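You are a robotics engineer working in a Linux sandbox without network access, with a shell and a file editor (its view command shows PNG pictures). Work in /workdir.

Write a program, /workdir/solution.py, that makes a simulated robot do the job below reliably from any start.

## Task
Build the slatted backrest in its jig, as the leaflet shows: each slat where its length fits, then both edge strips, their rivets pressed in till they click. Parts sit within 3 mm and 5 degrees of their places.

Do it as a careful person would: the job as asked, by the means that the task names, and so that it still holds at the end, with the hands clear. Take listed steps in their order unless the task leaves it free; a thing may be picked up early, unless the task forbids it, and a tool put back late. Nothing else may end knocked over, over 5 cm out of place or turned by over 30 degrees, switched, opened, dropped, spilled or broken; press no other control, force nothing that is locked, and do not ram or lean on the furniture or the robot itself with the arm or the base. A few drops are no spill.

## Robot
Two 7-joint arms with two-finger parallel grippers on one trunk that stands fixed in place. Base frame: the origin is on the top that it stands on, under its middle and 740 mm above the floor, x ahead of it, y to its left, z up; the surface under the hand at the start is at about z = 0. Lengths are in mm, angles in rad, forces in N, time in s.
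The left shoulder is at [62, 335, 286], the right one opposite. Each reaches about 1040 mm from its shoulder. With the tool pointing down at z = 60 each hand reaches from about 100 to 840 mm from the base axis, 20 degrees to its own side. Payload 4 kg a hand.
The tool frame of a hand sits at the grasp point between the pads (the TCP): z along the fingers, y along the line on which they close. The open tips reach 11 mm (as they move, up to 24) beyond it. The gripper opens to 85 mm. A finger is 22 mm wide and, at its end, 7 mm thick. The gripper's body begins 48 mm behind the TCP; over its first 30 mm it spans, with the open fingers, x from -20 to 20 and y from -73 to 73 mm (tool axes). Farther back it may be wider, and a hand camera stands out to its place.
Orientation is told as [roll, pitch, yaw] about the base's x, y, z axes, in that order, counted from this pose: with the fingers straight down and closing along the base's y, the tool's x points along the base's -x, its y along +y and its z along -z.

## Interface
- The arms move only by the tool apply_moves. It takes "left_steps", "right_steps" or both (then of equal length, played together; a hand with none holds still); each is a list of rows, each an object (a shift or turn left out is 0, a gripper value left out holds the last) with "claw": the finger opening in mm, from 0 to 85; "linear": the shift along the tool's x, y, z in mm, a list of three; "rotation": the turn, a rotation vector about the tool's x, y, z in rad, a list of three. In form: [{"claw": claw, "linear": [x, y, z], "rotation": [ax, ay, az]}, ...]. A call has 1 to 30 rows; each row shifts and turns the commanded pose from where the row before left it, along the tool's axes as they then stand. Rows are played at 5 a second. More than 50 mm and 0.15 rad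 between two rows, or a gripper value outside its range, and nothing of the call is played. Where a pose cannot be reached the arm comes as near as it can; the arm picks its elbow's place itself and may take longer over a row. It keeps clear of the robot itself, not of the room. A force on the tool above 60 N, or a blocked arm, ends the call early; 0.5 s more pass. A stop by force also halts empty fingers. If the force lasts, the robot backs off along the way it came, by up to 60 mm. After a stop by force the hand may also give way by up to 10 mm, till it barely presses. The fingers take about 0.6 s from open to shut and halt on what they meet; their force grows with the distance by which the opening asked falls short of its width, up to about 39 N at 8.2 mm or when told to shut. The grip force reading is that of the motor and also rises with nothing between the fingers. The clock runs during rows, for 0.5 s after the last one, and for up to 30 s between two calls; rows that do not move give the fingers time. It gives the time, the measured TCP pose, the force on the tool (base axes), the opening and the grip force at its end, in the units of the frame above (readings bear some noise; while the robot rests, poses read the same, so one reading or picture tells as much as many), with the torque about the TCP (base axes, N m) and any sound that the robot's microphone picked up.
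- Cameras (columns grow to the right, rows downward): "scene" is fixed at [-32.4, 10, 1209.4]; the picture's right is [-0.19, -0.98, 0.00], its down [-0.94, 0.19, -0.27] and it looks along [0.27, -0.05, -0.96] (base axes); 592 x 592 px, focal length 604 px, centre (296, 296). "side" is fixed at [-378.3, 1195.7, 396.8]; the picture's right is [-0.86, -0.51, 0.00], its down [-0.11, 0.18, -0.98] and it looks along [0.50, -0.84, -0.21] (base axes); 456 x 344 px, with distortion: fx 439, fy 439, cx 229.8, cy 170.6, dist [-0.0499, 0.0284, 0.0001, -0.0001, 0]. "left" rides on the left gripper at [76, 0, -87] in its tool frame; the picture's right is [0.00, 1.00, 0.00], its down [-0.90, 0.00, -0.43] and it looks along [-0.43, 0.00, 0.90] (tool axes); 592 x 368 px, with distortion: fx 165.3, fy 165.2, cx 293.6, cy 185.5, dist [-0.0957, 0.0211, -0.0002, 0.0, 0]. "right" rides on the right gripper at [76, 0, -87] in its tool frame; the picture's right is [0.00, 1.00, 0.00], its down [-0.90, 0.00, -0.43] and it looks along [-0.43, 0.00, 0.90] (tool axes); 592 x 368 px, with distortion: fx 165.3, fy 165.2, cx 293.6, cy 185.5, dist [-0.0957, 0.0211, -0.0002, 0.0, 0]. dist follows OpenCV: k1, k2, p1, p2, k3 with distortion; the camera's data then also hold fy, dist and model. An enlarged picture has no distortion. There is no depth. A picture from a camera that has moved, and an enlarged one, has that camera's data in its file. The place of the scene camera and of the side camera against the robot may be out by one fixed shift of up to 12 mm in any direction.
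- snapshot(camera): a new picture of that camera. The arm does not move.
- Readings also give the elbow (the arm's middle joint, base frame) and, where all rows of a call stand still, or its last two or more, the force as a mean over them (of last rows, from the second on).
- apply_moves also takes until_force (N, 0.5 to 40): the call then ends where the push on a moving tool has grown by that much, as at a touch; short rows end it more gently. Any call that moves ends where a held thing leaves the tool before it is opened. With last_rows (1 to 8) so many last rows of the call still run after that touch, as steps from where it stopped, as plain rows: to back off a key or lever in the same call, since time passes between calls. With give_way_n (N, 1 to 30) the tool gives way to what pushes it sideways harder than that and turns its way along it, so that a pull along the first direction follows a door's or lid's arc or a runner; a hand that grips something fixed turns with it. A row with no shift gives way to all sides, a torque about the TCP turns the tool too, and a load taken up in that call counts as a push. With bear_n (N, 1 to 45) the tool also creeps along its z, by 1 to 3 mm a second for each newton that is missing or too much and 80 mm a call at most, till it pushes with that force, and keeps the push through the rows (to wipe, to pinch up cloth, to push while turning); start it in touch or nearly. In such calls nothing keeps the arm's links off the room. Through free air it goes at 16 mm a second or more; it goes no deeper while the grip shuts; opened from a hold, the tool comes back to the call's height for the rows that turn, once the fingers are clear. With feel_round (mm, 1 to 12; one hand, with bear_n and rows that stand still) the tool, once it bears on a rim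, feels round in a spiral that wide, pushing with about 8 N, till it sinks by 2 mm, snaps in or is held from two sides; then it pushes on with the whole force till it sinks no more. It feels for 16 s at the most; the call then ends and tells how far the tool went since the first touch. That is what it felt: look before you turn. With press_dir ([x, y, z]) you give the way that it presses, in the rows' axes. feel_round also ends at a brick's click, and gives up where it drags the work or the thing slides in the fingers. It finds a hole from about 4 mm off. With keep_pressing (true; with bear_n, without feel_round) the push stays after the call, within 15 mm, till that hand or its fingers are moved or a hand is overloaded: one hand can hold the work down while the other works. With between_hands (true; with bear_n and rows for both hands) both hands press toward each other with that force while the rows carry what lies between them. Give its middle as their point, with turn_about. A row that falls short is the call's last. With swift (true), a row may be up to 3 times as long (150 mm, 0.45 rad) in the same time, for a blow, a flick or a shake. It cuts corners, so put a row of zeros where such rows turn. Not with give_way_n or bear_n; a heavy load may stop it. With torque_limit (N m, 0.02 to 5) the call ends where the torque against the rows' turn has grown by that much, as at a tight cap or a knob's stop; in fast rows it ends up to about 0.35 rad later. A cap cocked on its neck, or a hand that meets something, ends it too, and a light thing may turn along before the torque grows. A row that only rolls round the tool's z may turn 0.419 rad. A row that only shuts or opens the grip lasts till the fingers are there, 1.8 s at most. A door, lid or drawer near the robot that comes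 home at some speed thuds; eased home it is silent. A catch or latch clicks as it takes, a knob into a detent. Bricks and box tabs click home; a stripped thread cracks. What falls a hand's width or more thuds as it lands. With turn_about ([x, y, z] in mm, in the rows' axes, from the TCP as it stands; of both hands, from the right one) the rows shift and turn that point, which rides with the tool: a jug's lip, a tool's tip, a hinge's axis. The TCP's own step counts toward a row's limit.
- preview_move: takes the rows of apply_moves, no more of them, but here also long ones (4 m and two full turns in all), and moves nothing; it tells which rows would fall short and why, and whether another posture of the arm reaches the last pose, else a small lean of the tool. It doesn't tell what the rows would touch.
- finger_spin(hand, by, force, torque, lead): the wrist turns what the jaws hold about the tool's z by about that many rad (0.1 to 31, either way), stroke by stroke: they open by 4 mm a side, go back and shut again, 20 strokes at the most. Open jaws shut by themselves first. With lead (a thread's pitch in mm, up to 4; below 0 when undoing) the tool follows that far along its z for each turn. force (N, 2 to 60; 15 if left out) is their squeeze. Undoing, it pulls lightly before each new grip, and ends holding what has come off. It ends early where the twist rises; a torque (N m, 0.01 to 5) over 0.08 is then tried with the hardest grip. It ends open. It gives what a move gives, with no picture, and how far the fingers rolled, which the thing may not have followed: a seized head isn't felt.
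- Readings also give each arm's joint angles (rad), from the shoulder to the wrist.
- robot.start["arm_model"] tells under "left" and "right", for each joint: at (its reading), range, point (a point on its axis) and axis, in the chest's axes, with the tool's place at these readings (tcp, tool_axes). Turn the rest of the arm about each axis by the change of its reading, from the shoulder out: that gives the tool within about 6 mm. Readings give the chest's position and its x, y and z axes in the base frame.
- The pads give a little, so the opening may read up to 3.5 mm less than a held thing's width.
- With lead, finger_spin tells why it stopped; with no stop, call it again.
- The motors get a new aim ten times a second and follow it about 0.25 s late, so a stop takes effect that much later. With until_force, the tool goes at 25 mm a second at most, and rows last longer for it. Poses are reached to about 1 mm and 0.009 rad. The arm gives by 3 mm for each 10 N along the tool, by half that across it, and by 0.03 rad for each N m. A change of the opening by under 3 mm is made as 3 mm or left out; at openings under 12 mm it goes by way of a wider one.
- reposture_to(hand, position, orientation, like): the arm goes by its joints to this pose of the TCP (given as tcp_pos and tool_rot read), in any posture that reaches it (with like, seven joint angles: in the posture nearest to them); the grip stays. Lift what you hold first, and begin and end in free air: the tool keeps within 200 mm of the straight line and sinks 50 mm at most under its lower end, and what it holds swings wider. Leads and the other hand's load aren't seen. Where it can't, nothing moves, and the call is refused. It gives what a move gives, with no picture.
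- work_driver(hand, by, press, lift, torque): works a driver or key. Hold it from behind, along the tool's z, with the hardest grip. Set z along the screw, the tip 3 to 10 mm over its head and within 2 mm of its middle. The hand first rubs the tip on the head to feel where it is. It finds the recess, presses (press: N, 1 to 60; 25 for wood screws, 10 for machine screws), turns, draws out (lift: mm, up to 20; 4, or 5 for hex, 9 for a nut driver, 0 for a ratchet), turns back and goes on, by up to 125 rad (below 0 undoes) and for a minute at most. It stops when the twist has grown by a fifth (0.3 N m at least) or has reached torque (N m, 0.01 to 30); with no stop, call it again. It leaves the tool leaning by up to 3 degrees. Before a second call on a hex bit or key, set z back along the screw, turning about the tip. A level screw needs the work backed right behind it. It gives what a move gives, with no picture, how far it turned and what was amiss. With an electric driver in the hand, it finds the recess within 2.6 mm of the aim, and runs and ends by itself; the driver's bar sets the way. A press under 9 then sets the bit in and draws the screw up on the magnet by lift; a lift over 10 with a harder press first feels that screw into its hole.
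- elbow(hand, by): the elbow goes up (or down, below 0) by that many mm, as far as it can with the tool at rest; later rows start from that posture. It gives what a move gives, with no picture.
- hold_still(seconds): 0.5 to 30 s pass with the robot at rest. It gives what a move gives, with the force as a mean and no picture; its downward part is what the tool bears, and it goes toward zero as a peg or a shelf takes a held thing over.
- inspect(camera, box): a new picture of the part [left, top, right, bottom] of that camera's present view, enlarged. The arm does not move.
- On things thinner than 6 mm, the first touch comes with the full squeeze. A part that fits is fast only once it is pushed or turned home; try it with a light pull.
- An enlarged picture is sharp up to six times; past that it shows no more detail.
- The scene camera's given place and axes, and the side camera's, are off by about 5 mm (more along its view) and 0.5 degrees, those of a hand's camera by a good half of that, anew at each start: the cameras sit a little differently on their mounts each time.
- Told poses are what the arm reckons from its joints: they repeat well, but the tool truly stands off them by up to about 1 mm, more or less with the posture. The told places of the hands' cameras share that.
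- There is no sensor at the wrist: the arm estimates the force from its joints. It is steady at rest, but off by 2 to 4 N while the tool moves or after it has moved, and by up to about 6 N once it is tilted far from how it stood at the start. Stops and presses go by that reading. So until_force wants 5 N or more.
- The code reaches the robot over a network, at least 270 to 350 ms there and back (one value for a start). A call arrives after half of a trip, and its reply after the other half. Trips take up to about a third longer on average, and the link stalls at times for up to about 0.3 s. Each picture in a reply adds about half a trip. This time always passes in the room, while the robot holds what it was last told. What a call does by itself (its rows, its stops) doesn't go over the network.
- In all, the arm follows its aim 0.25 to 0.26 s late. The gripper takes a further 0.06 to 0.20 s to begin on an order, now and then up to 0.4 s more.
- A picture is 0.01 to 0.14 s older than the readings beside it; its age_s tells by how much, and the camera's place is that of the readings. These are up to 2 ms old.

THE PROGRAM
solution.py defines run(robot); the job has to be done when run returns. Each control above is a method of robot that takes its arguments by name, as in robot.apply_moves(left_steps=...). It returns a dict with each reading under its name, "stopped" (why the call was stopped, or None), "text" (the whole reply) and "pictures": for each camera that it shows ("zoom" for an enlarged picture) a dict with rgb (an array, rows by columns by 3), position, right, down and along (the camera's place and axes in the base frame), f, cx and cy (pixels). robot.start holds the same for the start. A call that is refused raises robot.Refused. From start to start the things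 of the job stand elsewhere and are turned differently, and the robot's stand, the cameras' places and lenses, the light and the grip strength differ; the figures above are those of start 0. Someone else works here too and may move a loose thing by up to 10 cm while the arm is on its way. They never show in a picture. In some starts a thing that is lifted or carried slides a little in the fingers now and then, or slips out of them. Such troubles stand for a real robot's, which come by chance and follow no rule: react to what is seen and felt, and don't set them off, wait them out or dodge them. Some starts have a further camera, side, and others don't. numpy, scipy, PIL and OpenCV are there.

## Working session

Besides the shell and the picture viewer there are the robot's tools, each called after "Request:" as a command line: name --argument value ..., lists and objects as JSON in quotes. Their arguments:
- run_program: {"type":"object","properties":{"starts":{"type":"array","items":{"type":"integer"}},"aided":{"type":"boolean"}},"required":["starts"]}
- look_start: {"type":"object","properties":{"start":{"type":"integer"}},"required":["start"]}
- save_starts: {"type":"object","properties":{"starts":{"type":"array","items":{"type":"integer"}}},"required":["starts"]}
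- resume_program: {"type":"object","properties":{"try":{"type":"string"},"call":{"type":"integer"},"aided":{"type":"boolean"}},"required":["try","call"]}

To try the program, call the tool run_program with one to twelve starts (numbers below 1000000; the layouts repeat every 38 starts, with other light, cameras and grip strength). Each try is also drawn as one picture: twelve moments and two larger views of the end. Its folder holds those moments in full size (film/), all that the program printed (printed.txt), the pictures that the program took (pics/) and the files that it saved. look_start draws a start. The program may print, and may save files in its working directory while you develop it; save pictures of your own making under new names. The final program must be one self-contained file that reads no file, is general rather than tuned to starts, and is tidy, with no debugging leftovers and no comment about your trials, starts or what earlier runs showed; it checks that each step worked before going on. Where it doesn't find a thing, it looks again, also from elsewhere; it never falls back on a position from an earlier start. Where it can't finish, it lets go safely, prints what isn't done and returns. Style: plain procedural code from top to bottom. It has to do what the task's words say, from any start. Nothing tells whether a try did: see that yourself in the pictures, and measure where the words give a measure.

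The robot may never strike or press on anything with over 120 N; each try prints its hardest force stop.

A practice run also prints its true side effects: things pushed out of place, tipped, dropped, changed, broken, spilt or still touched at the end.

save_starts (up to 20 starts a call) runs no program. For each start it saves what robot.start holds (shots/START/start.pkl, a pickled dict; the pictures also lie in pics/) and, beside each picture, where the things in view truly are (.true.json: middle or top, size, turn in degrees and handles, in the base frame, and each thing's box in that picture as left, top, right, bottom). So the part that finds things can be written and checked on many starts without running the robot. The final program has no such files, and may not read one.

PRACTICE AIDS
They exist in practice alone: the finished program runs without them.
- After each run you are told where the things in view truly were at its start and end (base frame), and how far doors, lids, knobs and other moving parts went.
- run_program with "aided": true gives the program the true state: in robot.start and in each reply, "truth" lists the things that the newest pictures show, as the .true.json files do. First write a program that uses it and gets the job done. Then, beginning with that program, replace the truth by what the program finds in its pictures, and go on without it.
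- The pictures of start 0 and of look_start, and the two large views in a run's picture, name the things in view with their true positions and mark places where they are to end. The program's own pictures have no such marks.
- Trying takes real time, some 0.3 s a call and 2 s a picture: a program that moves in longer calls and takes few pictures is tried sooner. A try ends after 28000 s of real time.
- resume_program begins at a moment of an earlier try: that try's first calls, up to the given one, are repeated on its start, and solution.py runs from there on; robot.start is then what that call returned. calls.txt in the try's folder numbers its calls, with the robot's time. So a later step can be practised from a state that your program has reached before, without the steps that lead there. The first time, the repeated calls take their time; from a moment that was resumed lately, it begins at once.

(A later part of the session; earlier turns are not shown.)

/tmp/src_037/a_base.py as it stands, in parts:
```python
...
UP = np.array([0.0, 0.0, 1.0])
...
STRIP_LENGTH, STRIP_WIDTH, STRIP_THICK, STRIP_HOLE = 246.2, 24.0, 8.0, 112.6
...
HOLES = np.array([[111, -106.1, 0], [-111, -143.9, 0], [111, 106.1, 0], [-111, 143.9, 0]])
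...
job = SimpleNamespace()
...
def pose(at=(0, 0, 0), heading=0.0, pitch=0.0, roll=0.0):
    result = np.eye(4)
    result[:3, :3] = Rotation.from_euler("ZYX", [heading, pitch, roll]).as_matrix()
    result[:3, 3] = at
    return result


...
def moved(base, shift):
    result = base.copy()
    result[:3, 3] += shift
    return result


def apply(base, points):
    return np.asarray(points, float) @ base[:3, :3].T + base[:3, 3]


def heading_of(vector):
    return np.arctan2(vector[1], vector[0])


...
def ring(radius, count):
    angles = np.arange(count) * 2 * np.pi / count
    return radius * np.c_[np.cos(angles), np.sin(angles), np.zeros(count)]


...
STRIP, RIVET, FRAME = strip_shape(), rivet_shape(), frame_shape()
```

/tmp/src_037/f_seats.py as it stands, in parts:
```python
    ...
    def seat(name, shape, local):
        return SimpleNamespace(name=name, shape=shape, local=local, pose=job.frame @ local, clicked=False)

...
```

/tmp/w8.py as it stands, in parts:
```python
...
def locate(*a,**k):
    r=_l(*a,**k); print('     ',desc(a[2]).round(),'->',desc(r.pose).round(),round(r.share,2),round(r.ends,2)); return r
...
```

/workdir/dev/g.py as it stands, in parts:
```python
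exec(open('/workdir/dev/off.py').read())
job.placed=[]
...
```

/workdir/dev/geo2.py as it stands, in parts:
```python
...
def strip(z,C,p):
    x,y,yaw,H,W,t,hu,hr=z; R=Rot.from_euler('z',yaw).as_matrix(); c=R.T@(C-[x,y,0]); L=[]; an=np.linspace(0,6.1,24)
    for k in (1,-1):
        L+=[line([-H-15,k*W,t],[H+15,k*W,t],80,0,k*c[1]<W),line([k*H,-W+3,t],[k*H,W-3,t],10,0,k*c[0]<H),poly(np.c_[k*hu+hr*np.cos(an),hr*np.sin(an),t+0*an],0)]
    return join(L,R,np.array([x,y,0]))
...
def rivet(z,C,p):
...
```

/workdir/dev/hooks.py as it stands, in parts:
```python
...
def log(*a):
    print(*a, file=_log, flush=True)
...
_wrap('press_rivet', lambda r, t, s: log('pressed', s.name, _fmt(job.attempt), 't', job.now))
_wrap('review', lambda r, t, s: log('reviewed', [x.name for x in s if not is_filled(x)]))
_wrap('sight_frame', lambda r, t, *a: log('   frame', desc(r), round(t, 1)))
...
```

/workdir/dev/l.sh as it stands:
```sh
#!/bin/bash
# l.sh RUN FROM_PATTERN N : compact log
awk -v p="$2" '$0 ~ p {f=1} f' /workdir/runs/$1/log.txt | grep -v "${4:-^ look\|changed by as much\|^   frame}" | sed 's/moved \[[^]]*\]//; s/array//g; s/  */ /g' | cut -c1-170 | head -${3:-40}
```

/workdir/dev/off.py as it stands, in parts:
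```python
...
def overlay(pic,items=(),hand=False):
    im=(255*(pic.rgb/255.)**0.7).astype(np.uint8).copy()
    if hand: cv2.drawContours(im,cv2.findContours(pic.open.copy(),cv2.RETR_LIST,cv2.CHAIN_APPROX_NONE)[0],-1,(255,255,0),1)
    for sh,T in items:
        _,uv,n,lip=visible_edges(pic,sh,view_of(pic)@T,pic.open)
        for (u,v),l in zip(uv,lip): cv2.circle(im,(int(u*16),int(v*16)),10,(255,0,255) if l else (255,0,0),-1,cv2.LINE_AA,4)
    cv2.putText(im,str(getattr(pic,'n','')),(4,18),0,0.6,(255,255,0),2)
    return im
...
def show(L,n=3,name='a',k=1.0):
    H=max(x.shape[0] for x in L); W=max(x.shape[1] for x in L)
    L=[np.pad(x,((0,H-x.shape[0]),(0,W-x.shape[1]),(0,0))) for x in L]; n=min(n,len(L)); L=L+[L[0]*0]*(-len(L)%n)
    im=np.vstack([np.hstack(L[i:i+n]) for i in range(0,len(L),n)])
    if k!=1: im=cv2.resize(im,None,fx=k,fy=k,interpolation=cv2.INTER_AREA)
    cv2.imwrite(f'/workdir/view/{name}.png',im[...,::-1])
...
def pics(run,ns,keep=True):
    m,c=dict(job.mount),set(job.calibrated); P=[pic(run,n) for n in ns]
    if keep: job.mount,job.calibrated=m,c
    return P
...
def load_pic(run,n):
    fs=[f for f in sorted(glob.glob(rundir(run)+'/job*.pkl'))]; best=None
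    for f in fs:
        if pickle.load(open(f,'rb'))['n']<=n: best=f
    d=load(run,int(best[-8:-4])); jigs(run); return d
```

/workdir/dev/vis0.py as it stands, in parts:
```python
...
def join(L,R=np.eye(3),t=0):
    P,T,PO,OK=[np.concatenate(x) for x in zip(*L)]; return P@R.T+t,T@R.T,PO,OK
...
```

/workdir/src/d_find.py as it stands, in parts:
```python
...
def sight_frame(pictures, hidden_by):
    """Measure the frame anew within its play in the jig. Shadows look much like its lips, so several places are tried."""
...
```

View /workdir/view/a.png

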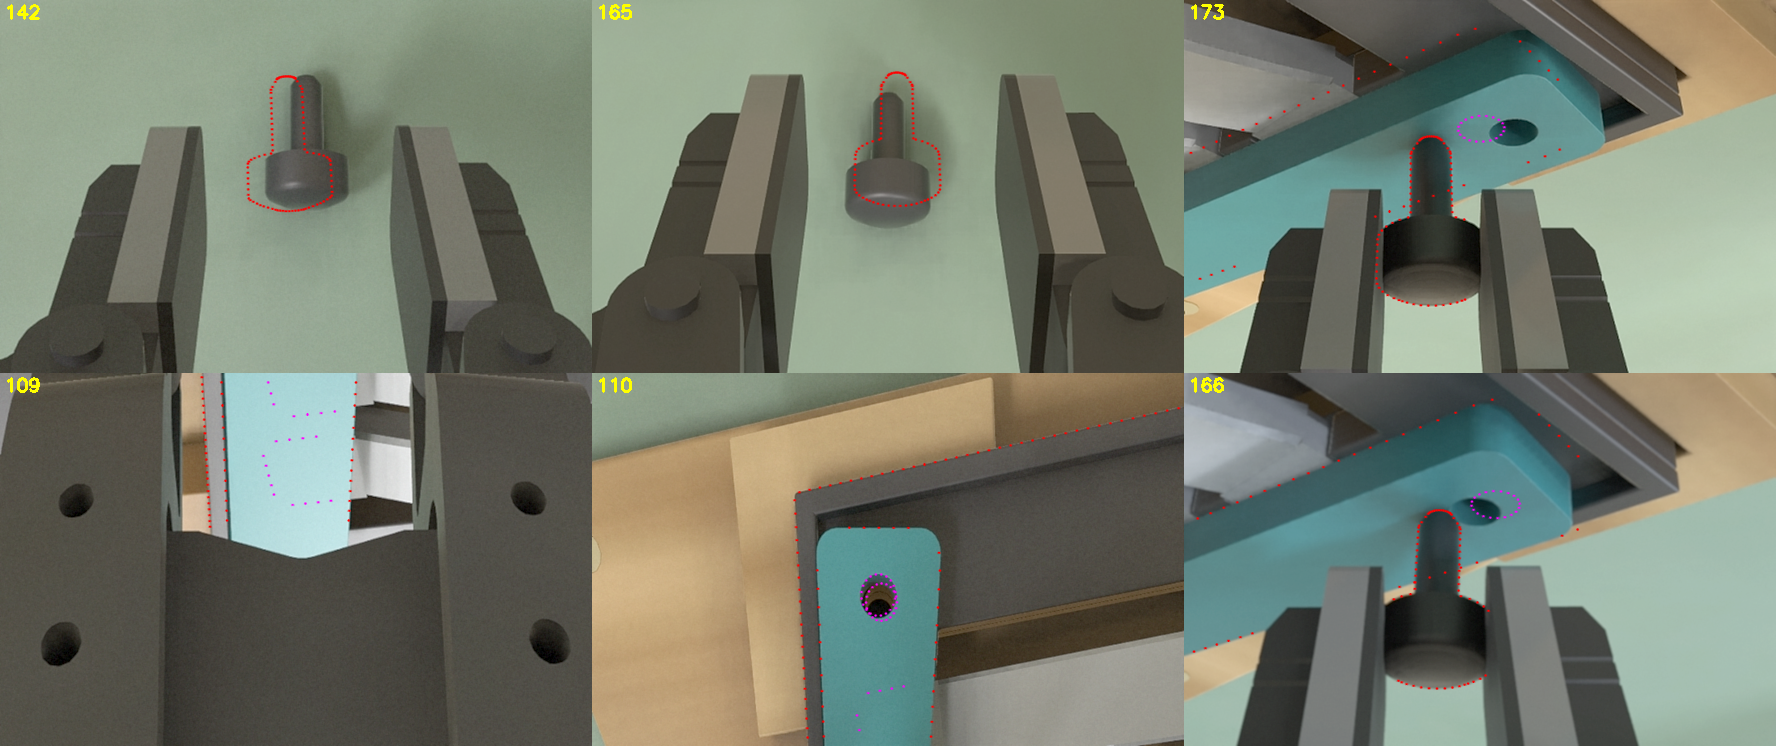

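```bash
cd /workdir; cat > /tmp/st.py <<'E'
import re,glob
import numpy as np
for d in sorted(glob.glob('runs/042_*')+glob.glob('runs/033_*')):
    t=open(d+'/log.txt').read()
    out=[]
    for blk in re.split(r'\n== ',t):
        if blk.startswith('rivet') and 'touch' in blk:
            T=re.findall(r'touch (\w+) \[\s*([-\d.]+)\s+([-\d.]+)\s+([-\d.]+)',blk)
            z0=float(T[0][3]); sh=re.findall(r'fit strip.* ([\d.]+)/',blk)
            fin=re.findall(r'fit rivet.* ([\d.]+)/',blk)[-3:]
            out.append(blk[6]+':'+','.join(f'{a[0]}{z0-float(a[3]):.1f}'.replace('True','T').replace('False','F') for a in T[1:])+f' s{min(sh)}'+('!' if '!!!!' in blk else ''))
    print(d[5:],' | '.join(out))
E
python /tmp/st.py
```

```text
033_start40 
033_start41 1:T0.1,T0.1,T0.1,T-0.1 s0.18! | 1:F11.8 s0.86 | 2:F11.9 s0.80 | 3:T8.3 s0.70 | 4:F10.7 s0.84
033_start42 
033_start43 1:F8.7 s0.93! | 2:T7.9 s0.92! | 3:F12.9 s0.96! | 4:T9.2 s0.85
033_start44 
033_start45 1:T8.1 s0.87! | 1:F11.7 s0.82 | 2:F9.9 s0.89 | 3:F10.2 s0.93 | 4:T6.7 s0.98!
033_start46 1:F11.8 s0.93! | 2:F11.8 s0.86! | 3:F10.7 s0.70! | 4:F11.6 s0.94!
033_start47 1:F12.2 s0.86! | 2:F12.2 s0.96! | 3:F11.9 s0.91 | 4:T10.3 s0.89!
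033_start48 
033_start49 1:F12.4 s0.92! | 2:F10.9 s0.88 | 3:F12.1 s0.98 | 4:F11.5 s0.93
033_start50 
033_start54 
042_start53 1:T9.6 s0.69! | 2:F7.9 s0.84 | 3:T9.3 s0.73 | 4:T9.9 s0.92
042_start55 1:F11.3 s0.93 | 2:F10.5 s0.86 | 3:F10.8 s0.95 | 4:F12.0 s0.91
042_start56 1:F11.3 s0.67 | 2:F11.5 s0.89 | 3:F11.8 s0.92 | 4:F12.0 s0.82
042_start57 1:F12.3 s0.92 | 2:F12.1 s0.82 | 3:T8.5 s0.90! | 4:F11.8 s0.88
042_start58 1:F11.3 s0.88 | 2:T7.9 s0.85 | 3:T10.1 s0.91 | 4:T8.1 s0.97
042_start59 1:F10.6 s0.90 | 2:F12.4 s0.82 | 3:F11.4 s0.91 | 4:T10.5 s0.91
042_start60 1:F12.1 s0.93 | 2:F11.2 s0.93 | 3:T10.5 s0.95 | 4:F11.7 s0.77
042_start61 1:F10.8 s0.75! | 2:T11.7 s0.96 | 3:F12.1 s0.97 | 4:F11.8 s0.93
042_start62 1:F12.0 s0.92 | 2:F12.1 s0.88 | 3:T8.0 s0.93 | 4:T0.2,T0.2,T0.2,T0.1 s0.01! | 4:T0.0,T-0.1,T0.0,T0.1 s0.03! | 4:T0.0,T0.1,T-0.1,T-0.2 s0.26! | 4:T-0.1,T0.0,T-0.3,T0.0 s0.08! | 4:T0.2,T0.0,T0.1,T0.1 s0.00!
042_start80 1:T6.5 s0.80 | 2:T8.4 s0.90 | 3:F11.5 s0.96 | 4:F12.7 s0.97
042_start82 1:T10.0 s0.71 | 2:F12.0 s0.78 | 3:T8.0 s0.94 | 4:T0.0,T0.1,T0.2,T0.2 s0.58! | 4:T7.8 s0.84
042_start88 1:F11.3 s0.92 | 2:T11.6 s0.82 | 3:F12.3 s0.92 | 4:T9.6 s0.96
```

```bash
cd /workdir; grep -n "stopped\|force" runs/042_start57/log.txt | head; for r in 53 57 61; do echo "### $r"; grep -B9 -A9 '^!!!! rivet . the rivet does not stand' runs/042_start$r/log.txt | grep -v '^ look\|^  plan\|^  part' | sed 's/moved \[[^]]*\]//; s/  */ /g' | cut -c1-150; done
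```

```text
54:   reply 137.6 ["stopped in row 13 (right hand): the force on the tool changed by as much as was asked; the commanded pose now lies on the row's line, as far along as the tool got"]
74:   reply 188.6 ["stopped in row 12 (left hand): the force on the tool changed by as much as was asked; the commanded pose now lies on the row's line, as far along as the tool got"]
87:   reply 216.0 ['stopped (right hand): the held thing left the tool; the commanded pose is now the measured one']
178:   reply 423.4 ["stopped in row 11 (left hand): the force on the tool changed by as much as was asked; the commanded pose now lies on the row's line, as far along as the tool got"]
198:   reply 473.0 ["stopped in row 9 (right hand): the force on the tool changed by as much as was asked; the commanded pose now lies on the row's line, as far along as the tool got"]
218:   reply 518.0 ["stopped in row 12 (left hand): the force on the tool changed by as much as was asked; the commanded pose now lies on the row's line, as far along as the tool got"]
237:   reply 559.4 ["stopped in row 13 (right hand): the force on the tool changed by as much as was asked; the commanded pose now lies on the row's line, as far along as the tool got"]
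255:   reply 602.2 ["stopped in row 13 (right hand): the force on the tool changed by as much as was asked; the commanded pose now lies on the row's line, as far along as the tool got"]
291:   reply 645.9 ["stopped in row 8 (right hand): the force on the tool changed by as much as was asked; the commanded pose now lies on the row's line, as far along as the tool got"]
310:   reply 690.9 ["stopped in row 10 (left hand): the force on the tool changed by as much as was asked; the commanded pose now lies on the row's line, as far along as the tool got"]
### 53
 reply 577.4 ["stopped in row 8 (right hand): the force on the tool changed by as much as was asked; the commanded pose now lies on the row's line, as
 touch True [ 469.1 -237.6 67.6] [-1.7 0.2 2.6]
 fit rivet pics [122] [ 465.1 -224.54 52.02 67.16 89.67 141.82] 0.99/1.00
 fit strip pics [122] [ 360.81 -241.29 23.92 9.82 -0.01 -0.01] 0.69/0.00
 reply 583.5 ["stopped in row 13 (right hand): the force on the tool changed by as much as was asked; the commanded pose now lies on the row's line, a
 touch True [ 476.1 -237.9 58. ] [-3.1 -0.4 2.6]
 fit rivet pics [123] [ 472.05 -222.68 36.39 111.77 84.9 111.77] 0.62/1.00
 fit rivet pics [123] [ 471.68 -222.05 41.1 51.86 87.3 51.86] 0.29/1.00
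 fit rivet pics [123] [ 471.4 -222.36 42.84 -40.61 88.09 -40.61] 0.16/1.00
!!!! rivet 1 the rivet does not stand in its hole pic 124 t 586.5
== rivet 1 pic 124 call 369 t 586.5
examined rivet [ 472.52 -222.16 36.66 146.41 87.72 146.41] 1.00/1.00 cpu 0.9
== rivet 2 pic 126 call 373 t 592.7
examined rivet [ 176.9 -400.32 7.88 -44.08 -2.73 1.08] 1.00/1.00 cpu 1.3
### 57
 reply 1050.6 ["stopped in row 7 (left hand): the force on the tool changed by as much as was asked; the commanded pose now lies on the row's line, as
 touch True [485. 89.6 70.2] [ 1. -0.1 0. ]
 fit rivet pics [163] [ 476.51 84.01 52.31 -74.11 89.77 -103.82] 1.00/1.00
 fit strip pics [163] [361.83 108.74 23.84 -9.68 0.02 0. ] 0.96/0.00
 reply 1061.8 ["stopped in row 13 (left hand): the force on the tool changed by as much as was asked; the commanded pose now lies on the row's line, a
 touch True [482.7 96.1 61.7] [ 0.5 -0.5 -0.8]
 fit rivet pics [164] [472.29 90.39 37.89 36.54 88.73 36.54] 0.36/1.00
 fit rivet pics [164] [ 472.15 90.98 40.28 -115.28 86.76 -115.28] 0.34/1.00
 fit rivet pics [164] [472.77 90.38 42.49 -19.66 89.1 -19.66] 0.23/1.00
!!!! rivet 3 the rivet does not stand in its hole pic 165 t 1065.0
== rivet 3 pic 165 call 597 t 1065.0
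examined rivet [473.11 92.69 42.08 -90.63 78.54 -90.63] 0.98/1.00 cpu 0.8
== rivet 4 pic 167 call 601 t 1070.5
### 61
 fit strip pics [137] [ 360.59 -139.84 24.13 9.58 -0.01 -0. ] 0.82/0.00
 reply 744.3 ["stopped in row 8 (right hand): the force on the tool changed by as much as was asked; the commanded pose now lies on the row's line, as
 touch True [ 467.7 -133.3 69.3] [ 0.8 -0.5 1.4]
 fit rivet pics [138] [ 464.86 -122.86 52.49 -23.15 89.76 51.93] 1.00/1.00
 fit strip pics [138] [ 360.59 -139.53 24.13 9.59 -0.01 0.01] 0.75/0.00
 touch False [ 475.7 -133.9 58.5] [1.3 1. 2.8]
 fit rivet pics [139] [ 471.67 -121.16 36.74 107.01 86.54 107.01] 0.75/1.00
 fit rivet pics [139] [ 471.66 -120.92 40.17 168.91 88.35 168.91] 0.43/1.00
 fit rivet pics [139] [ 471.72 -120.85 42.79 -151.38 89.05 -151.38] 0.23/1.00
!!!! rivet 1 the rivet does not stand in its hole pic 140 t 754.6
== rivet 1 pic 140 call 458 t 754.6
examined rivet [ 471.37 -121.62 36.18 132.68 89.16 132.68] 0.99/1.00 cpu 1.2
== rivet 2 pic 142 call 462 t 761.1
examined rivet [ 153.38 -178.08 7.87 3.78 -2.44 0.49] 0.99/1.00 cpu 1.2
```

```bash
cd /workdir; grep -n "reply" runs/042_start57/log.txt | grep -v "changed by as much" | cut -c1-250; dev/l.sh 042_start57 '== press rivet 1' 40 '^  part\|^ look\|^  plan\|changed by\|bear'; for r in runs/042_*; do echo $r $(grep -A3 '^== press' $r/log.txt | grep -o 'touch True \[.*\] \[' | awk '{print $(NF-1)}' | tr -d ']'); done
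```

```text
87:   reply 216.0 ['stopped (right hand): the held thing left the tool; the commanded pose is now the measured one']
472:   reply 1264.7 ['heard: snap']
477:   reply 1282.4 ['heard: snap']
482:   reply 1302.4 ['heard: snap', 'stopped in row 2 (left hand): the force on the tool passed its limit at 60 N (the readings are from after the stop); the commanded pose is now the measured one']
488:   reply 1329.7 ['heard: snap']
== press rivet 1 pic 183 call 683 t 1233.0
 touch True [ 473.4 -121.9 65.4] [-0.4 -0.3 -0.6]
 reply 1264.7 ['heard: snap']
pressed rivet 1 left cost 0.0/0.0 [ 473.15 -121.08 64.64 45. 0. 180. ] open 0 t 1266.5
== press rivet 2 pic 183 call 698 t 1266.5
 touch True [ 251.2 -158.7 65.3] [-0.1 -0.4 -0.5]
 reply 1282.4 ['heard: snap']
pressed rivet 2 left cost 0.0/0.0 [ 251.1 -158.59 64.64 0. 0. 180. ] open 0 t 1284.3
== press rivet 3 pic 183 call 709 t 1284.3
 touch True [473.7 90.6 72.2] [ 0.4 0.3 -0.2]
 reply 1302.4 ['heard: snap', 'stopped in row 2 (left hand): the force on the tool passed its limit at 60 N (the readings are from after the stop); the commanded pose is 
pressed rivet 3 left cost 0.0/0.0 [473.43 91.12 64.64 0. 0. 180. ] open 0 t 1304.3
== press rivet 4 pic 183 call 722 t 1304.3
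 touch True [251.3 128.6 65.3] [ 0. -1.1 1.6]
 reply 1329.7 ['heard: snap']
pressed rivet 4 right cost 0.0/0.0 [251.48 129.21 64.64 0. 0. 180. ] open 0 t 1331.5
runs/042_start53 65.3 71.8 65.2 65.3
runs/042_start55 65.2 65.1
runs/042_start56 65.6 65.5 65.2
runs/042_start57 65.3 72.2 65.3
runs/042_start58 65.5 65.6 65.4 72.6
runs/042_start59 65.9 65.5 65.7
runs/042_start60 65.4 65.4 65.
runs/042_start61 65.2 65.5 65.3 65.4
runs/042_start62
runs/042_start80 65.5 71.9 65.6 65.7
runs/042_start82 65.6 65.5 72.3 72.1 71.9 65.2
runs/042_start88 65.3 65.6 65.6 65.5
```

```bash
cd /workdir; cat > /tmp/fl.py <<'E'
exec(open('/workdir/dev/off.py').read())
for d in sorted(glob.glob('runs/042_*')):
    run=d[5:]; t=open(d+'/log.txt').read()
    blks=[b for b in re.split(r'\n== ',t) if b.startswith('strip') and 'touch' in b]
    rev=[int(x) for x in re.findall(r'fit strip pics \[(\d+), (\d+)\]',t[:t.rindex('reviewed')])[-1]]
    for b in blks:
        k=int(b[6])-1
        after=b[b.rindex('touch'):]
        L=re.findall(r'fit strip pics \[(\d+), (\d+)\] \[(.*?)\]',after)[:2]
        load_pic(run,int(L[0][0])); seat=job.seats[7+k]; out=[]
        for a,c,v in L+[(rev[0],rev[1],None)]:
            P=pics(run,[int(a),int(c)])
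            if v: v=np.array(v.split(),float); T=pose(v[:3],*np.radians(v[3:]))
            else: T=job.frame@seat.local
            F=sight_frame(P,job.placed+[SimpleNamespace(shape=STRIP,pose=T)]+([] if v is not None else job.seats[7:9]))
            rel=inv(F)@T; g=F@pose(rel[:3,3]*[1,1,0],heading_of(rel[:3,0]))
            fit=locate(P,STRIP,g,(2,1,1e-3,1e-6,1e-6,0.01),3)
            def e(T):
                r=inv(F@seat.local)@T; return f'{r[0,3]:5.1f} {r[1,3]:5.1f} {123*np.tan(heading_of(r[:3,0])):5.1f}'
            out.append((f'free {e(T)} ' if v is not None else '')+f'flat {e(fit.pose)} {fit.share:.2f}')
        print(run[4:],k,' | '.join(out))
E
python /tmp/fl.py; python /tmp/st.py | grep 042
```

```text
start53 0 free  -0.5  -0.1  -0.1 flat  -0.1   0.1   0.0 0.56 | free  -0.6  -0.0  -0.2 flat  -0.3   0.1  -0.0 0.73 | flat  -0.6   0.5   0.5 0.95
start53 1 free  -1.1   0.6  -0.0 flat  -0.6   0.3   0.0 0.94 | free  -1.4   0.6  -0.0 flat  -0.8   0.6  -0.4 0.59 | flat  -0.7  -0.2  -0.0 0.83
start55 0 free  -0.4   0.5  -0.3 flat   0.1   0.6  -0.1 0.85 | free  -0.3   0.8  -0.3 flat  -0.3   0.8  -0.2 0.96 | flat  -0.4   0.7   0.3 0.84
start55 1 free  -1.1   0.3  -0.0 flat  -1.5   0.2  -0.1 1.00 | free   1.2   0.6   0.0 flat   1.0   0.4   0.2 0.89 | flat  -0.8   0.3   0.1 0.91
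start56 0 free  -0.2   0.0   0.1 flat   0.3   0.1   0.2 0.92 | free  -0.4  -0.1   0.2 flat  -0.1   0.0   0.2 0.73 | flat  -0.5   0.2   0.4 0.95
start56 1 free  -0.0   0.0  -0.5 flat   0.1   0.2  -0.7 0.70 | free  -0.0  -0.2  -0.4 flat   0.1  -0.3  -0.3 0.57 | flat   0.2   0.0  -0.3 0.80
start57 0 free   0.9   0.1   0.3 flat   1.1   0.2   0.3 0.82 | free   0.8   0.2   0.3 flat   1.0   0.2   0.3 0.72 | flat   0.1   0.1   0.7 0.96
start57 1 free   0.4   0.0  -0.4 flat   0.5   0.3  -0.8 0.70 | free   0.2  -0.0  -0.6 flat   0.3   0.1  -0.9 0.65 | flat   0.0  -0.5  -0.2 0.88
start58 0 free  -0.4  -0.1  -0.5 flat  -0.2   0.0  -0.5 0.88 | free  -1.0  -0.1  -0.4 flat  -0.7   0.1  -0.5 0.63 | flat  -1.5   0.1  -0.0 0.95
start58 1 free  -0.0   0.8   0.1 flat   0.2   0.9   0.1 0.83 | free  -0.0   0.6   0.2 flat  -0.0   0.7   0.2 0.79 | flat  -0.6   1.1   0.1 0.82
start59 0 free   0.3  -0.1  -0.2 flat   0.6  -0.2  -0.2 0.98 | free   0.0  -0.1  -0.1 flat   0.0  -0.1  -0.1 0.79 | flat  -0.0  -0.3   0.3 0.95
start59 1 free   1.4   0.6   0.0 flat   1.4   0.5   0.2 0.83 | free   1.4   0.7   0.1 flat   1.5   0.7  -0.0 0.81 | flat   1.4   0.2   0.3 0.88
start60 0 free  -0.1  -0.2   0.3 flat   0.4  -0.3   0.3 0.99 | free  -0.3  -0.2   0.2 flat  -0.1  -0.2   0.2 0.74 | flat  -0.5  -0.7   0.8 0.96
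start60 1 free   0.1   0.6  -0.0 flat   0.2   0.8  -0.3 0.80 | free   0.0   0.2   0.2 flat  -0.1   0.1   0.3 0.64 | flat  -0.5   0.6   0.1 0.83
start61 0 free   0.4  -0.3  -0.4 flat  -0.0  -0.3  -0.3 1.00 | free   0.4  -0.4  -0.3 flat  -0.1  -0.4  -0.2 0.98 | flat  -0.7  -0.3  -0.1 0.98
start61 1 free   0.5   0.3  -0.1 flat   0.5   0.3  -0.1 1.00 | free   0.3   0.4  -0.3 flat  -0.1   0.5  -0.2 0.97 | flat  -0.3  -0.7   0.4 0.91
start62 0 free  -0.4  -0.3   0.4 flat  -0.1  -0.5   0.7 0.80 | free  -0.5  -0.1   0.2 flat  -0.2  -0.0   0.3 0.81 | flat  -0.5   0.2   0.5 0.98
start62 1 free  -0.2   0.6   0.1 flat  -0.3   0.8   0.0 0.90 | free  -0.3   0.6   0.3 flat  -0.6   0.8   0.1 0.74 | flat  -1.1   0.3   0.5 0.87
start80 0 free  -0.2   0.0  -0.3 flat  -0.1   0.1  -0.4 0.95 | free  -0.9   0.0  -0.3 flat  -0.5   0.4  -0.6 0.81 | flat  -0.6   0.5  -0.3 0.98
start80 1 free  -0.6   0.3  -0.4 flat  -0.1   0.4  -0.7 0.68 | free  -0.7   0.3  -0.4 flat  -0.4   0.3  -0.6 0.65 | flat  -0.5   0.3  -0.3 0.80
start82 0 free   0.1   0.0   0.2 flat   0.3   0.0   0.2 0.85 | free   0.0   0.0   0.2 flat   0.2   0.1   0.2 0.95 | flat  -1.1  -1.0   0.4 0.92
start82 1 free   0.7   0.4  -0.1 flat   1.1   0.3  -0.3 0.61 | free   0.4   0.6  -0.1 flat   1.0   0.3  -0.4 0.63 | flat  -0.0   0.8  -0.5 0.71
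start88 0 free   0.2  -0.1   0.3 flat   0.7  -0.2   0.4 0.75 | free  -0.2  -0.1   0.1 flat   0.1   0.0   0.2 0.72 | flat   0.0  -0.3   0.3 0.94
start88 1 free   0.5  -0.4   0.6 flat   0.4  -0.4   0.6 0.87 | free   0.1  -0.2   0.5 flat   0.2  -0.2   0.5 0.91 | flat   0.3  -1.2   0.8 0.91
042_start53 1:T9.6 s0.69! | 2:F7.9 s0.84 | 3:T9.3 s0.73 | 4:T9.9 s0.92
042_start55 1:F11.3 s0.93 | 2:F10.5 s0.86 | 3:F10.8 s0.95 | 4:F12.0 s0.91
042_start56 1:F11.3 s0.67 | 2:F11.5 s0.89 | 3:F11.8 s0.92 | 4:F12.0 s0.82
042_start57 1:F12.3 s0.92 | 2:F12.1 s0.82 | 3:T8.5 s0.90! | 4:F11.8 s0.88
042_start58 1:F11.3 s0.88 | 2:T7.9 s0.85 | 3:T10.1 s0.91 | 4:T8.1 s0.97
042_start59 1:F10.6 s0.90 | 2:F12.4 s0.82 | 3:F11.4 s0.91 | 4:T10.5 s0.91
042_start60 1:F12.1 s0.93 | 2:F11.2 s0.93 | 3:T10.5 s0.95 | 4:F11.7 s0.77
042_start61 1:F10.8 s0.75! | 2:T11.7 s0.96 | 3:F12.1 s0.97 | 4:F11.8 s0.93
042_start62 1:F12.0 s0.92 | 2:F12.1 s0.88 | 3:T8.0 s0.93 | 4:T0.2,T0.2,T0.2,T0.1 s0.01! | 4:T0.0,T-0.1,T0.0,T0.1 s0.03! | 4:T0.0,T0.1,T-0.1,T-0.2 s0.26! | 4:T-0.1,T0.0,T-0.3,T0.0 s0.08! | 4:T0.2,T0.0,T0.1,T0.1 s0.00!
042_start80 1:T6.5 s0.80 | 2:T8.4 s0.90 | 3:F11.5 s0.96 | 4:F12.7 s0.97
042_start82 1:T10.0 s0.71 | 2:F12.0 s0.78 | 3:T8.0 s0.94 | 4:T0.0,T0.1,T0.2,T0.2 s0.58! | 4:T7.8 s0.84
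042_start88 1:F11.3 s0.92 | 2:T11.6 s0.82 | 3:F12.3 s0.92 | 4:T9.6 s0.96
```

```bash
cd /workdir; cat > /tmp/fh.py <<'E'
exec(open('/workdir/dev/off.py').read())
def locate_near(pictures, shape, guess, spread, hidden_by=()):
    fits = []
    for shift in [0 * UP, *ring(2.5, 6), *ring(5, 10)]:
        fits.append(locate(pictures, shape, moved(guess, shift), spread, 3, hidden_by))
        if min(fits[-1].share, fits[-1].best_end) > 0.85: break
    f=max(fits, key=lambda fit: fit.share + fit.best_end); f.n=len(fits); return f
L=[]
for d in sorted(glob.glob('runs/042_*')):
    run=d[5:]; t=open(d+'/log.txt').read()
    for b in [b for b in re.split(r'\n== ',t) if b.startswith('rivet') and 'touch' in b][:5]:
        k=int(b[6])-1
        T=re.findall(r'touch (\w+) \[\s*([-\d.]+)\s+([-\d.]+)\s+([-\d.]+)',b)
        R=re.findall(r'fit rivet pics \[(\d+)\] \[(.*?)\].*\n.*fit strip pics \[\d+\] \[(.*?)\].* ([\d.]+)/',b)
        n,v,vs,sh=R[2]; n=int(n); load_pic(run,n); P=pics(run,[n])
        v=np.array(v.split(),float); riv=SimpleNamespace(shape=RIVET,pose=pose(v[:3],*np.radians(v[3:])))
        vs=np.array(vs.split(),float); old=pose(vs[:3],*np.radians(vs[3:]))
        strip=job.seats[7+k//2]; seat=job.seats[9+k]
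        x=np.sign(apply(inv(strip.pose), seat.pose[:3, 3])[0]) * STRIP_HOLE
        s=locate_near(P,STRIP,strip.pose,(1.5,1.5,0.01,0.002,0.002,0.005),[riv])
        hole=apply(s.pose,[x,0,8]); sh0=hole-apply(strip.pose,[x,0,8])
        f=locate(P,FRAME,moved(job.frame,sh0),(1.5,1.5,0.01,1e-4,1e-4,0.002),3,[o for o in job.placed if o is not strip]+[s,riv])
        dd=apply(f.pose,HOLES[k]+8*UP)-hole
        print(run[4:],k+1,n,f'depth {float(T[0][3])-float(T[1][3]):5.1f} old {sh} new {s.share:.2f}/{s.best_end:.2f} n {s.n} chg',(hole-apply(old,[x,0,8]))[:2].round(1),'shift',sh0[:2].round(1),'d',dd[:2].round(1),f'{f.share:.2f} {f.hits}')
        if run[-2:] in('82','62','57'): L.append(overlay(P[0],[(STRIP,s.pose),(FRAME,f.pose)]))
show(L[:12],3,k=0.9)
E
python /tmp/fh.py
```

```text
start53 1 122 depth   9.6 old 0.69 new 0.70/1.00 n 17 chg [ 0.  -0.1] shift [-1.1 -1.5] d [-0. -0.] 0.00 0
start53 2 137 depth   7.9 old 0.84 new 0.85/1.00 n 17 chg [-0.2 -0.4] shift [-1.3 -0.9] d [-0.1 -0.9] 1.00 29
start53 3 147 depth   9.3 old 0.73 new 0.74/1.00 n 17 chg [0.  0.3] shift [-1.3 -1.3] d [-0.  0.] 0.00 0
start53 4 157 depth   9.9 old 0.92 new 0.92/0.88 n 1 chg [ 0. -0.] shift [0.3 0.2] d [0.1 0.6] 0.25 5
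start55 1 123 depth  11.3 old 0.93 new 0.93/1.00 n 1 chg [-0. -0.] shift [0.3 2.5] d [-0.1 -1. ] 1.00 21
start55 2 139 depth  10.5 old 0.86 new 0.86/1.00 n 1 chg [0. 0.] shift [0.3 0.2] d [ 0.3 -1.7] 0.30 6
start55 3 146 depth  10.8 old 0.95 new 0.95/1.00 n 1 chg [-0. -0.] shift [ 0.1 -0.7] d [0.4 0.7] 1.00 23
start55 4 153 depth  12.0 old 0.91 new 0.91/0.92 n 1 chg [0. 0.] shift [0.3 0.7] d [-0.5 -0.3] 0.97 36
start56 1 126 depth  11.3 old 0.67 new 0.69/0.96 n 17 chg [ 0.2 -0.1] shift [ 0.9 -1. ] d [-0. -0.] 0.00 0
start56 2 147 depth  11.5 old 0.89 new 0.89/0.96 n 1 chg [ 0. -0.] shift [ 0.1 -0.2] d [ 0.1 -0.6] 0.20 4
start56 3 154 depth  11.8 old 0.92 new 0.92/1.00 n 1 chg [ 0. -0.] shift [ 0.7 -1.5] d [-0.  0.] 0.00 0
start56 4 164 depth  12.0 old 0.82 new 0.85/0.96 n 2 chg [ 0.3 -0. ] shift [1.1 0.2] d [-0.3  0.3] 1.00 43
start57 1 143 depth  12.3 old 0.92 new 0.92/1.00 n 1 chg [-0. -0.] shift [0.4 0.6] d [-0. -0.] 0.00 0
start57 2 153 depth  12.1 old 0.82 new 0.83/0.84 n 17 chg [ 0. -0.] shift [-0.1  0.3] d [ 0.1 -0.6] 0.35 7
start57 3 163 depth   8.5 old 0.96 new 0.96/0.92 n 1 chg [-0. -0.] shift [-0.6 -1.3] d [-0.  0.] 0.00 0
start57 4 181 depth  11.8 old 0.88 new 0.88/0.92 n 1 chg [ 0. -0.] shift [-0.7  0.2] d [-0.5 -0.5] 0.97 34
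start58 1 137 depth  11.3 old 0.90 new 0.90/1.00 n 1 chg [-0. -0.] shift [-1.  -0.7] d [-0. -0.] 0.00 0
start58 2 144 depth   7.9 old 0.85 new 0.85/1.00 n 17 chg [ 0. -0.] shift [-2.1 -0.4] d [0.3 0. ] 0.95 19
start58 3 154 depth  10.1 old 0.91 new 0.91/1.00 n 1 chg [-0. -0.] shift [-2.1  1.3] d [0.1 0.2] 1.00 20
start58 4 167 depth   8.1 old 0.97 new 0.97/0.96 n 1 chg [0. 0.] shift [-0.6  1. ] d [0.1 0.4] 0.30 6
start59 1 193 depth  10.6 old 0.90 new 0.90/0.92 n 1 chg [-0.  0.] shift [-0.3  1.3] d [-0. -0.] 0.00 0
start59 2 212 depth  12.4 old 0.83 new 0.85/0.96 n 17 chg [0.  0.1] shift [-1.   0.3] d [ 0.8 -0. ] 1.00 25
start59 3 222 depth  11.4 old 0.91 new 0.91/1.00 n 1 chg [-0. -0.] shift [1.7 0.4] d [-0.  0.] 0.00 0
start59 4 237 depth  10.5 old 0.97 new 0.97/0.92 n 1 chg [0. 0.] shift [0.5 0.5] d [-0.1 -0.7] 1.00 31
start60 1 139 depth  12.1 old 0.93 new 0.93/1.00 n 1 chg [ 0. -0.] shift [-1.  -0.3] d [-0. -0.] 0.00 0
start60 2 152 depth  11.2 old 0.93 new 0.93/0.96 n 1 chg [0. 0.] shift [-1.4 -1.9] d [-0.2  0.8] 0.40 8
start60 3 159 depth  10.5 old 0.96 new 0.96/1.00 n 1 chg [-0.  0.] shift [0.4 0.1] d [-0.  0.] 0.00 0
start60 4 174 depth  11.7 old 0.84 new 0.90/0.96 n 2 chg [ 0.2 -0. ] shift [-0.4 -0.3] d [-0.5 -0.2] 1.00 39
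start61 1 138 depth  10.8 old 0.75 new 0.75/1.00 n 17 chg [ 0. -0.] shift [-1.3 -0.6] d [-0. -0.] 0.00 0
start61 2 150 depth  11.7 old 0.96 new 0.96/0.92 n 1 chg [-0.  0.] shift [-0.4 -2.4] d [-0.1  0.3] 0.35 7
start61 3 157 depth  12.1 old 1.00 new 1.00/1.00 n 1 chg [-0. -0.] shift [-1.3 -0.2] d [-0.  0.] 0.00 0
start61 4 167 depth  11.8 old 0.93 new 0.93/0.87 n 1 chg [0. 0.] shift [-0.2 -1.4] d [0.1 0.4] 0.30 6
start62 1 123 depth  12.0 old 0.92 new 0.92/1.00 n 1 chg [-0.  0.] shift [-1.3  3.2] d [-0. -0.] 0.00 0
start62 2 138 depth  12.1 old 0.88 new 0.88/1.00 n 1 chg [ 0. -0.] shift [-1.   2.9] d [ 0.1 -0.6] 0.30 6
start62 3 158 depth   8.0 old 0.93 new 0.93/1.00 n 1 chg [-0.  0.] shift [-1.1 -1.4] d [-0.  0.] 0.00 0
start62 4 173 depth   0.2 old 0.02 new 0.98/0.96 n 4 chg [-2.6  4.3] shift [-2.6  5.1] d [0.  0.1] 0.25 5
start62 4 182 depth   0.0 old 0.08 new 0.93/0.96 n 4 chg [-3.5  2.6] shift [-3.3  4.6] d [1.5 0. ] 1.00 25
start80 1 153 depth   6.5 old 0.80 new 0.89/0.90 n 3 chg [-0.   0.4] shift [ 0.4 -0.3] d [ 0.3 -0.9] 1.00 25
start80 2 178 depth   8.4 old 0.90 new 0.90/1.00 n 1 chg [-0. -0.] shift [-0.6  1.2] d [ 0.3 -1.2] 0.30 6
start80 3 185 depth  11.5 old 0.98 new 0.98/1.00 n 1 chg [-0.  0.] shift [-0.1  0.1] d [-0.  0.] 0.00 0
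start80 4 195 depth  12.7 old 1.00 new 1.00/1.00 n 1 chg [-0. -0.] shift [0.4 0.4] d [0.2 0.9] 0.25 5
start82 1 136 depth  10.0 old 0.71 new 0.71/1.00 n 17 chg [-0. -0.] shift [-0.4 -0.1] d [-0.4 -0.1] 0.98 42
start82 2 149 depth  12.0 old 0.78 new 0.78/0.85 n 17 chg [-0. -0.] shift [ 1.4 -1.7] d [-0.1  0.7] 0.40 8
start82 3 156 depth   8.0 old 1.00 new 1.00/1.00 n 1 chg [0. 0.] shift [ 1.1 -0.9] d [-2.3  0.1] 1.00 20
start82 4 166 depth   0.0 old 0.58 new 0.83/0.80 n 17 chg [ 3.2 -0.6] shift [2.8 0.8] d [-0.  -0.1] 0.30 6
start82 4 175 depth   7.8 old 0.84 new 0.85/0.93 n 17 chg [0. 0.] shift [1.9 1.3] d [-0.  -0.2] 0.25 5
start88 1 128 depth  11.3 old 0.92 new 0.92/1.00 n 1 chg [-0. -0.] shift [ 0.9 -1.5] d [-0. -0.] 0.00 0
start88 2 141 depth  11.6 old 0.82 new 0.86/0.96 n 2 chg [0. 0.] shift [ 0.3 -2.1] d [-0.3  0. ] 1.00 26
start88 3 151 depth  12.3 old 0.92 new 0.92/1.00 n 1 chg [-0. -0.] shift [0.4 1.1] d [-0.  0.] 0.00 0
start88 4 161 depth   9.6 old 0.97 new 0.97/0.96 n 1 chg [-0.  0.] shift [-0.  -1.9] d [0.3 1.4] 0.35 7
```

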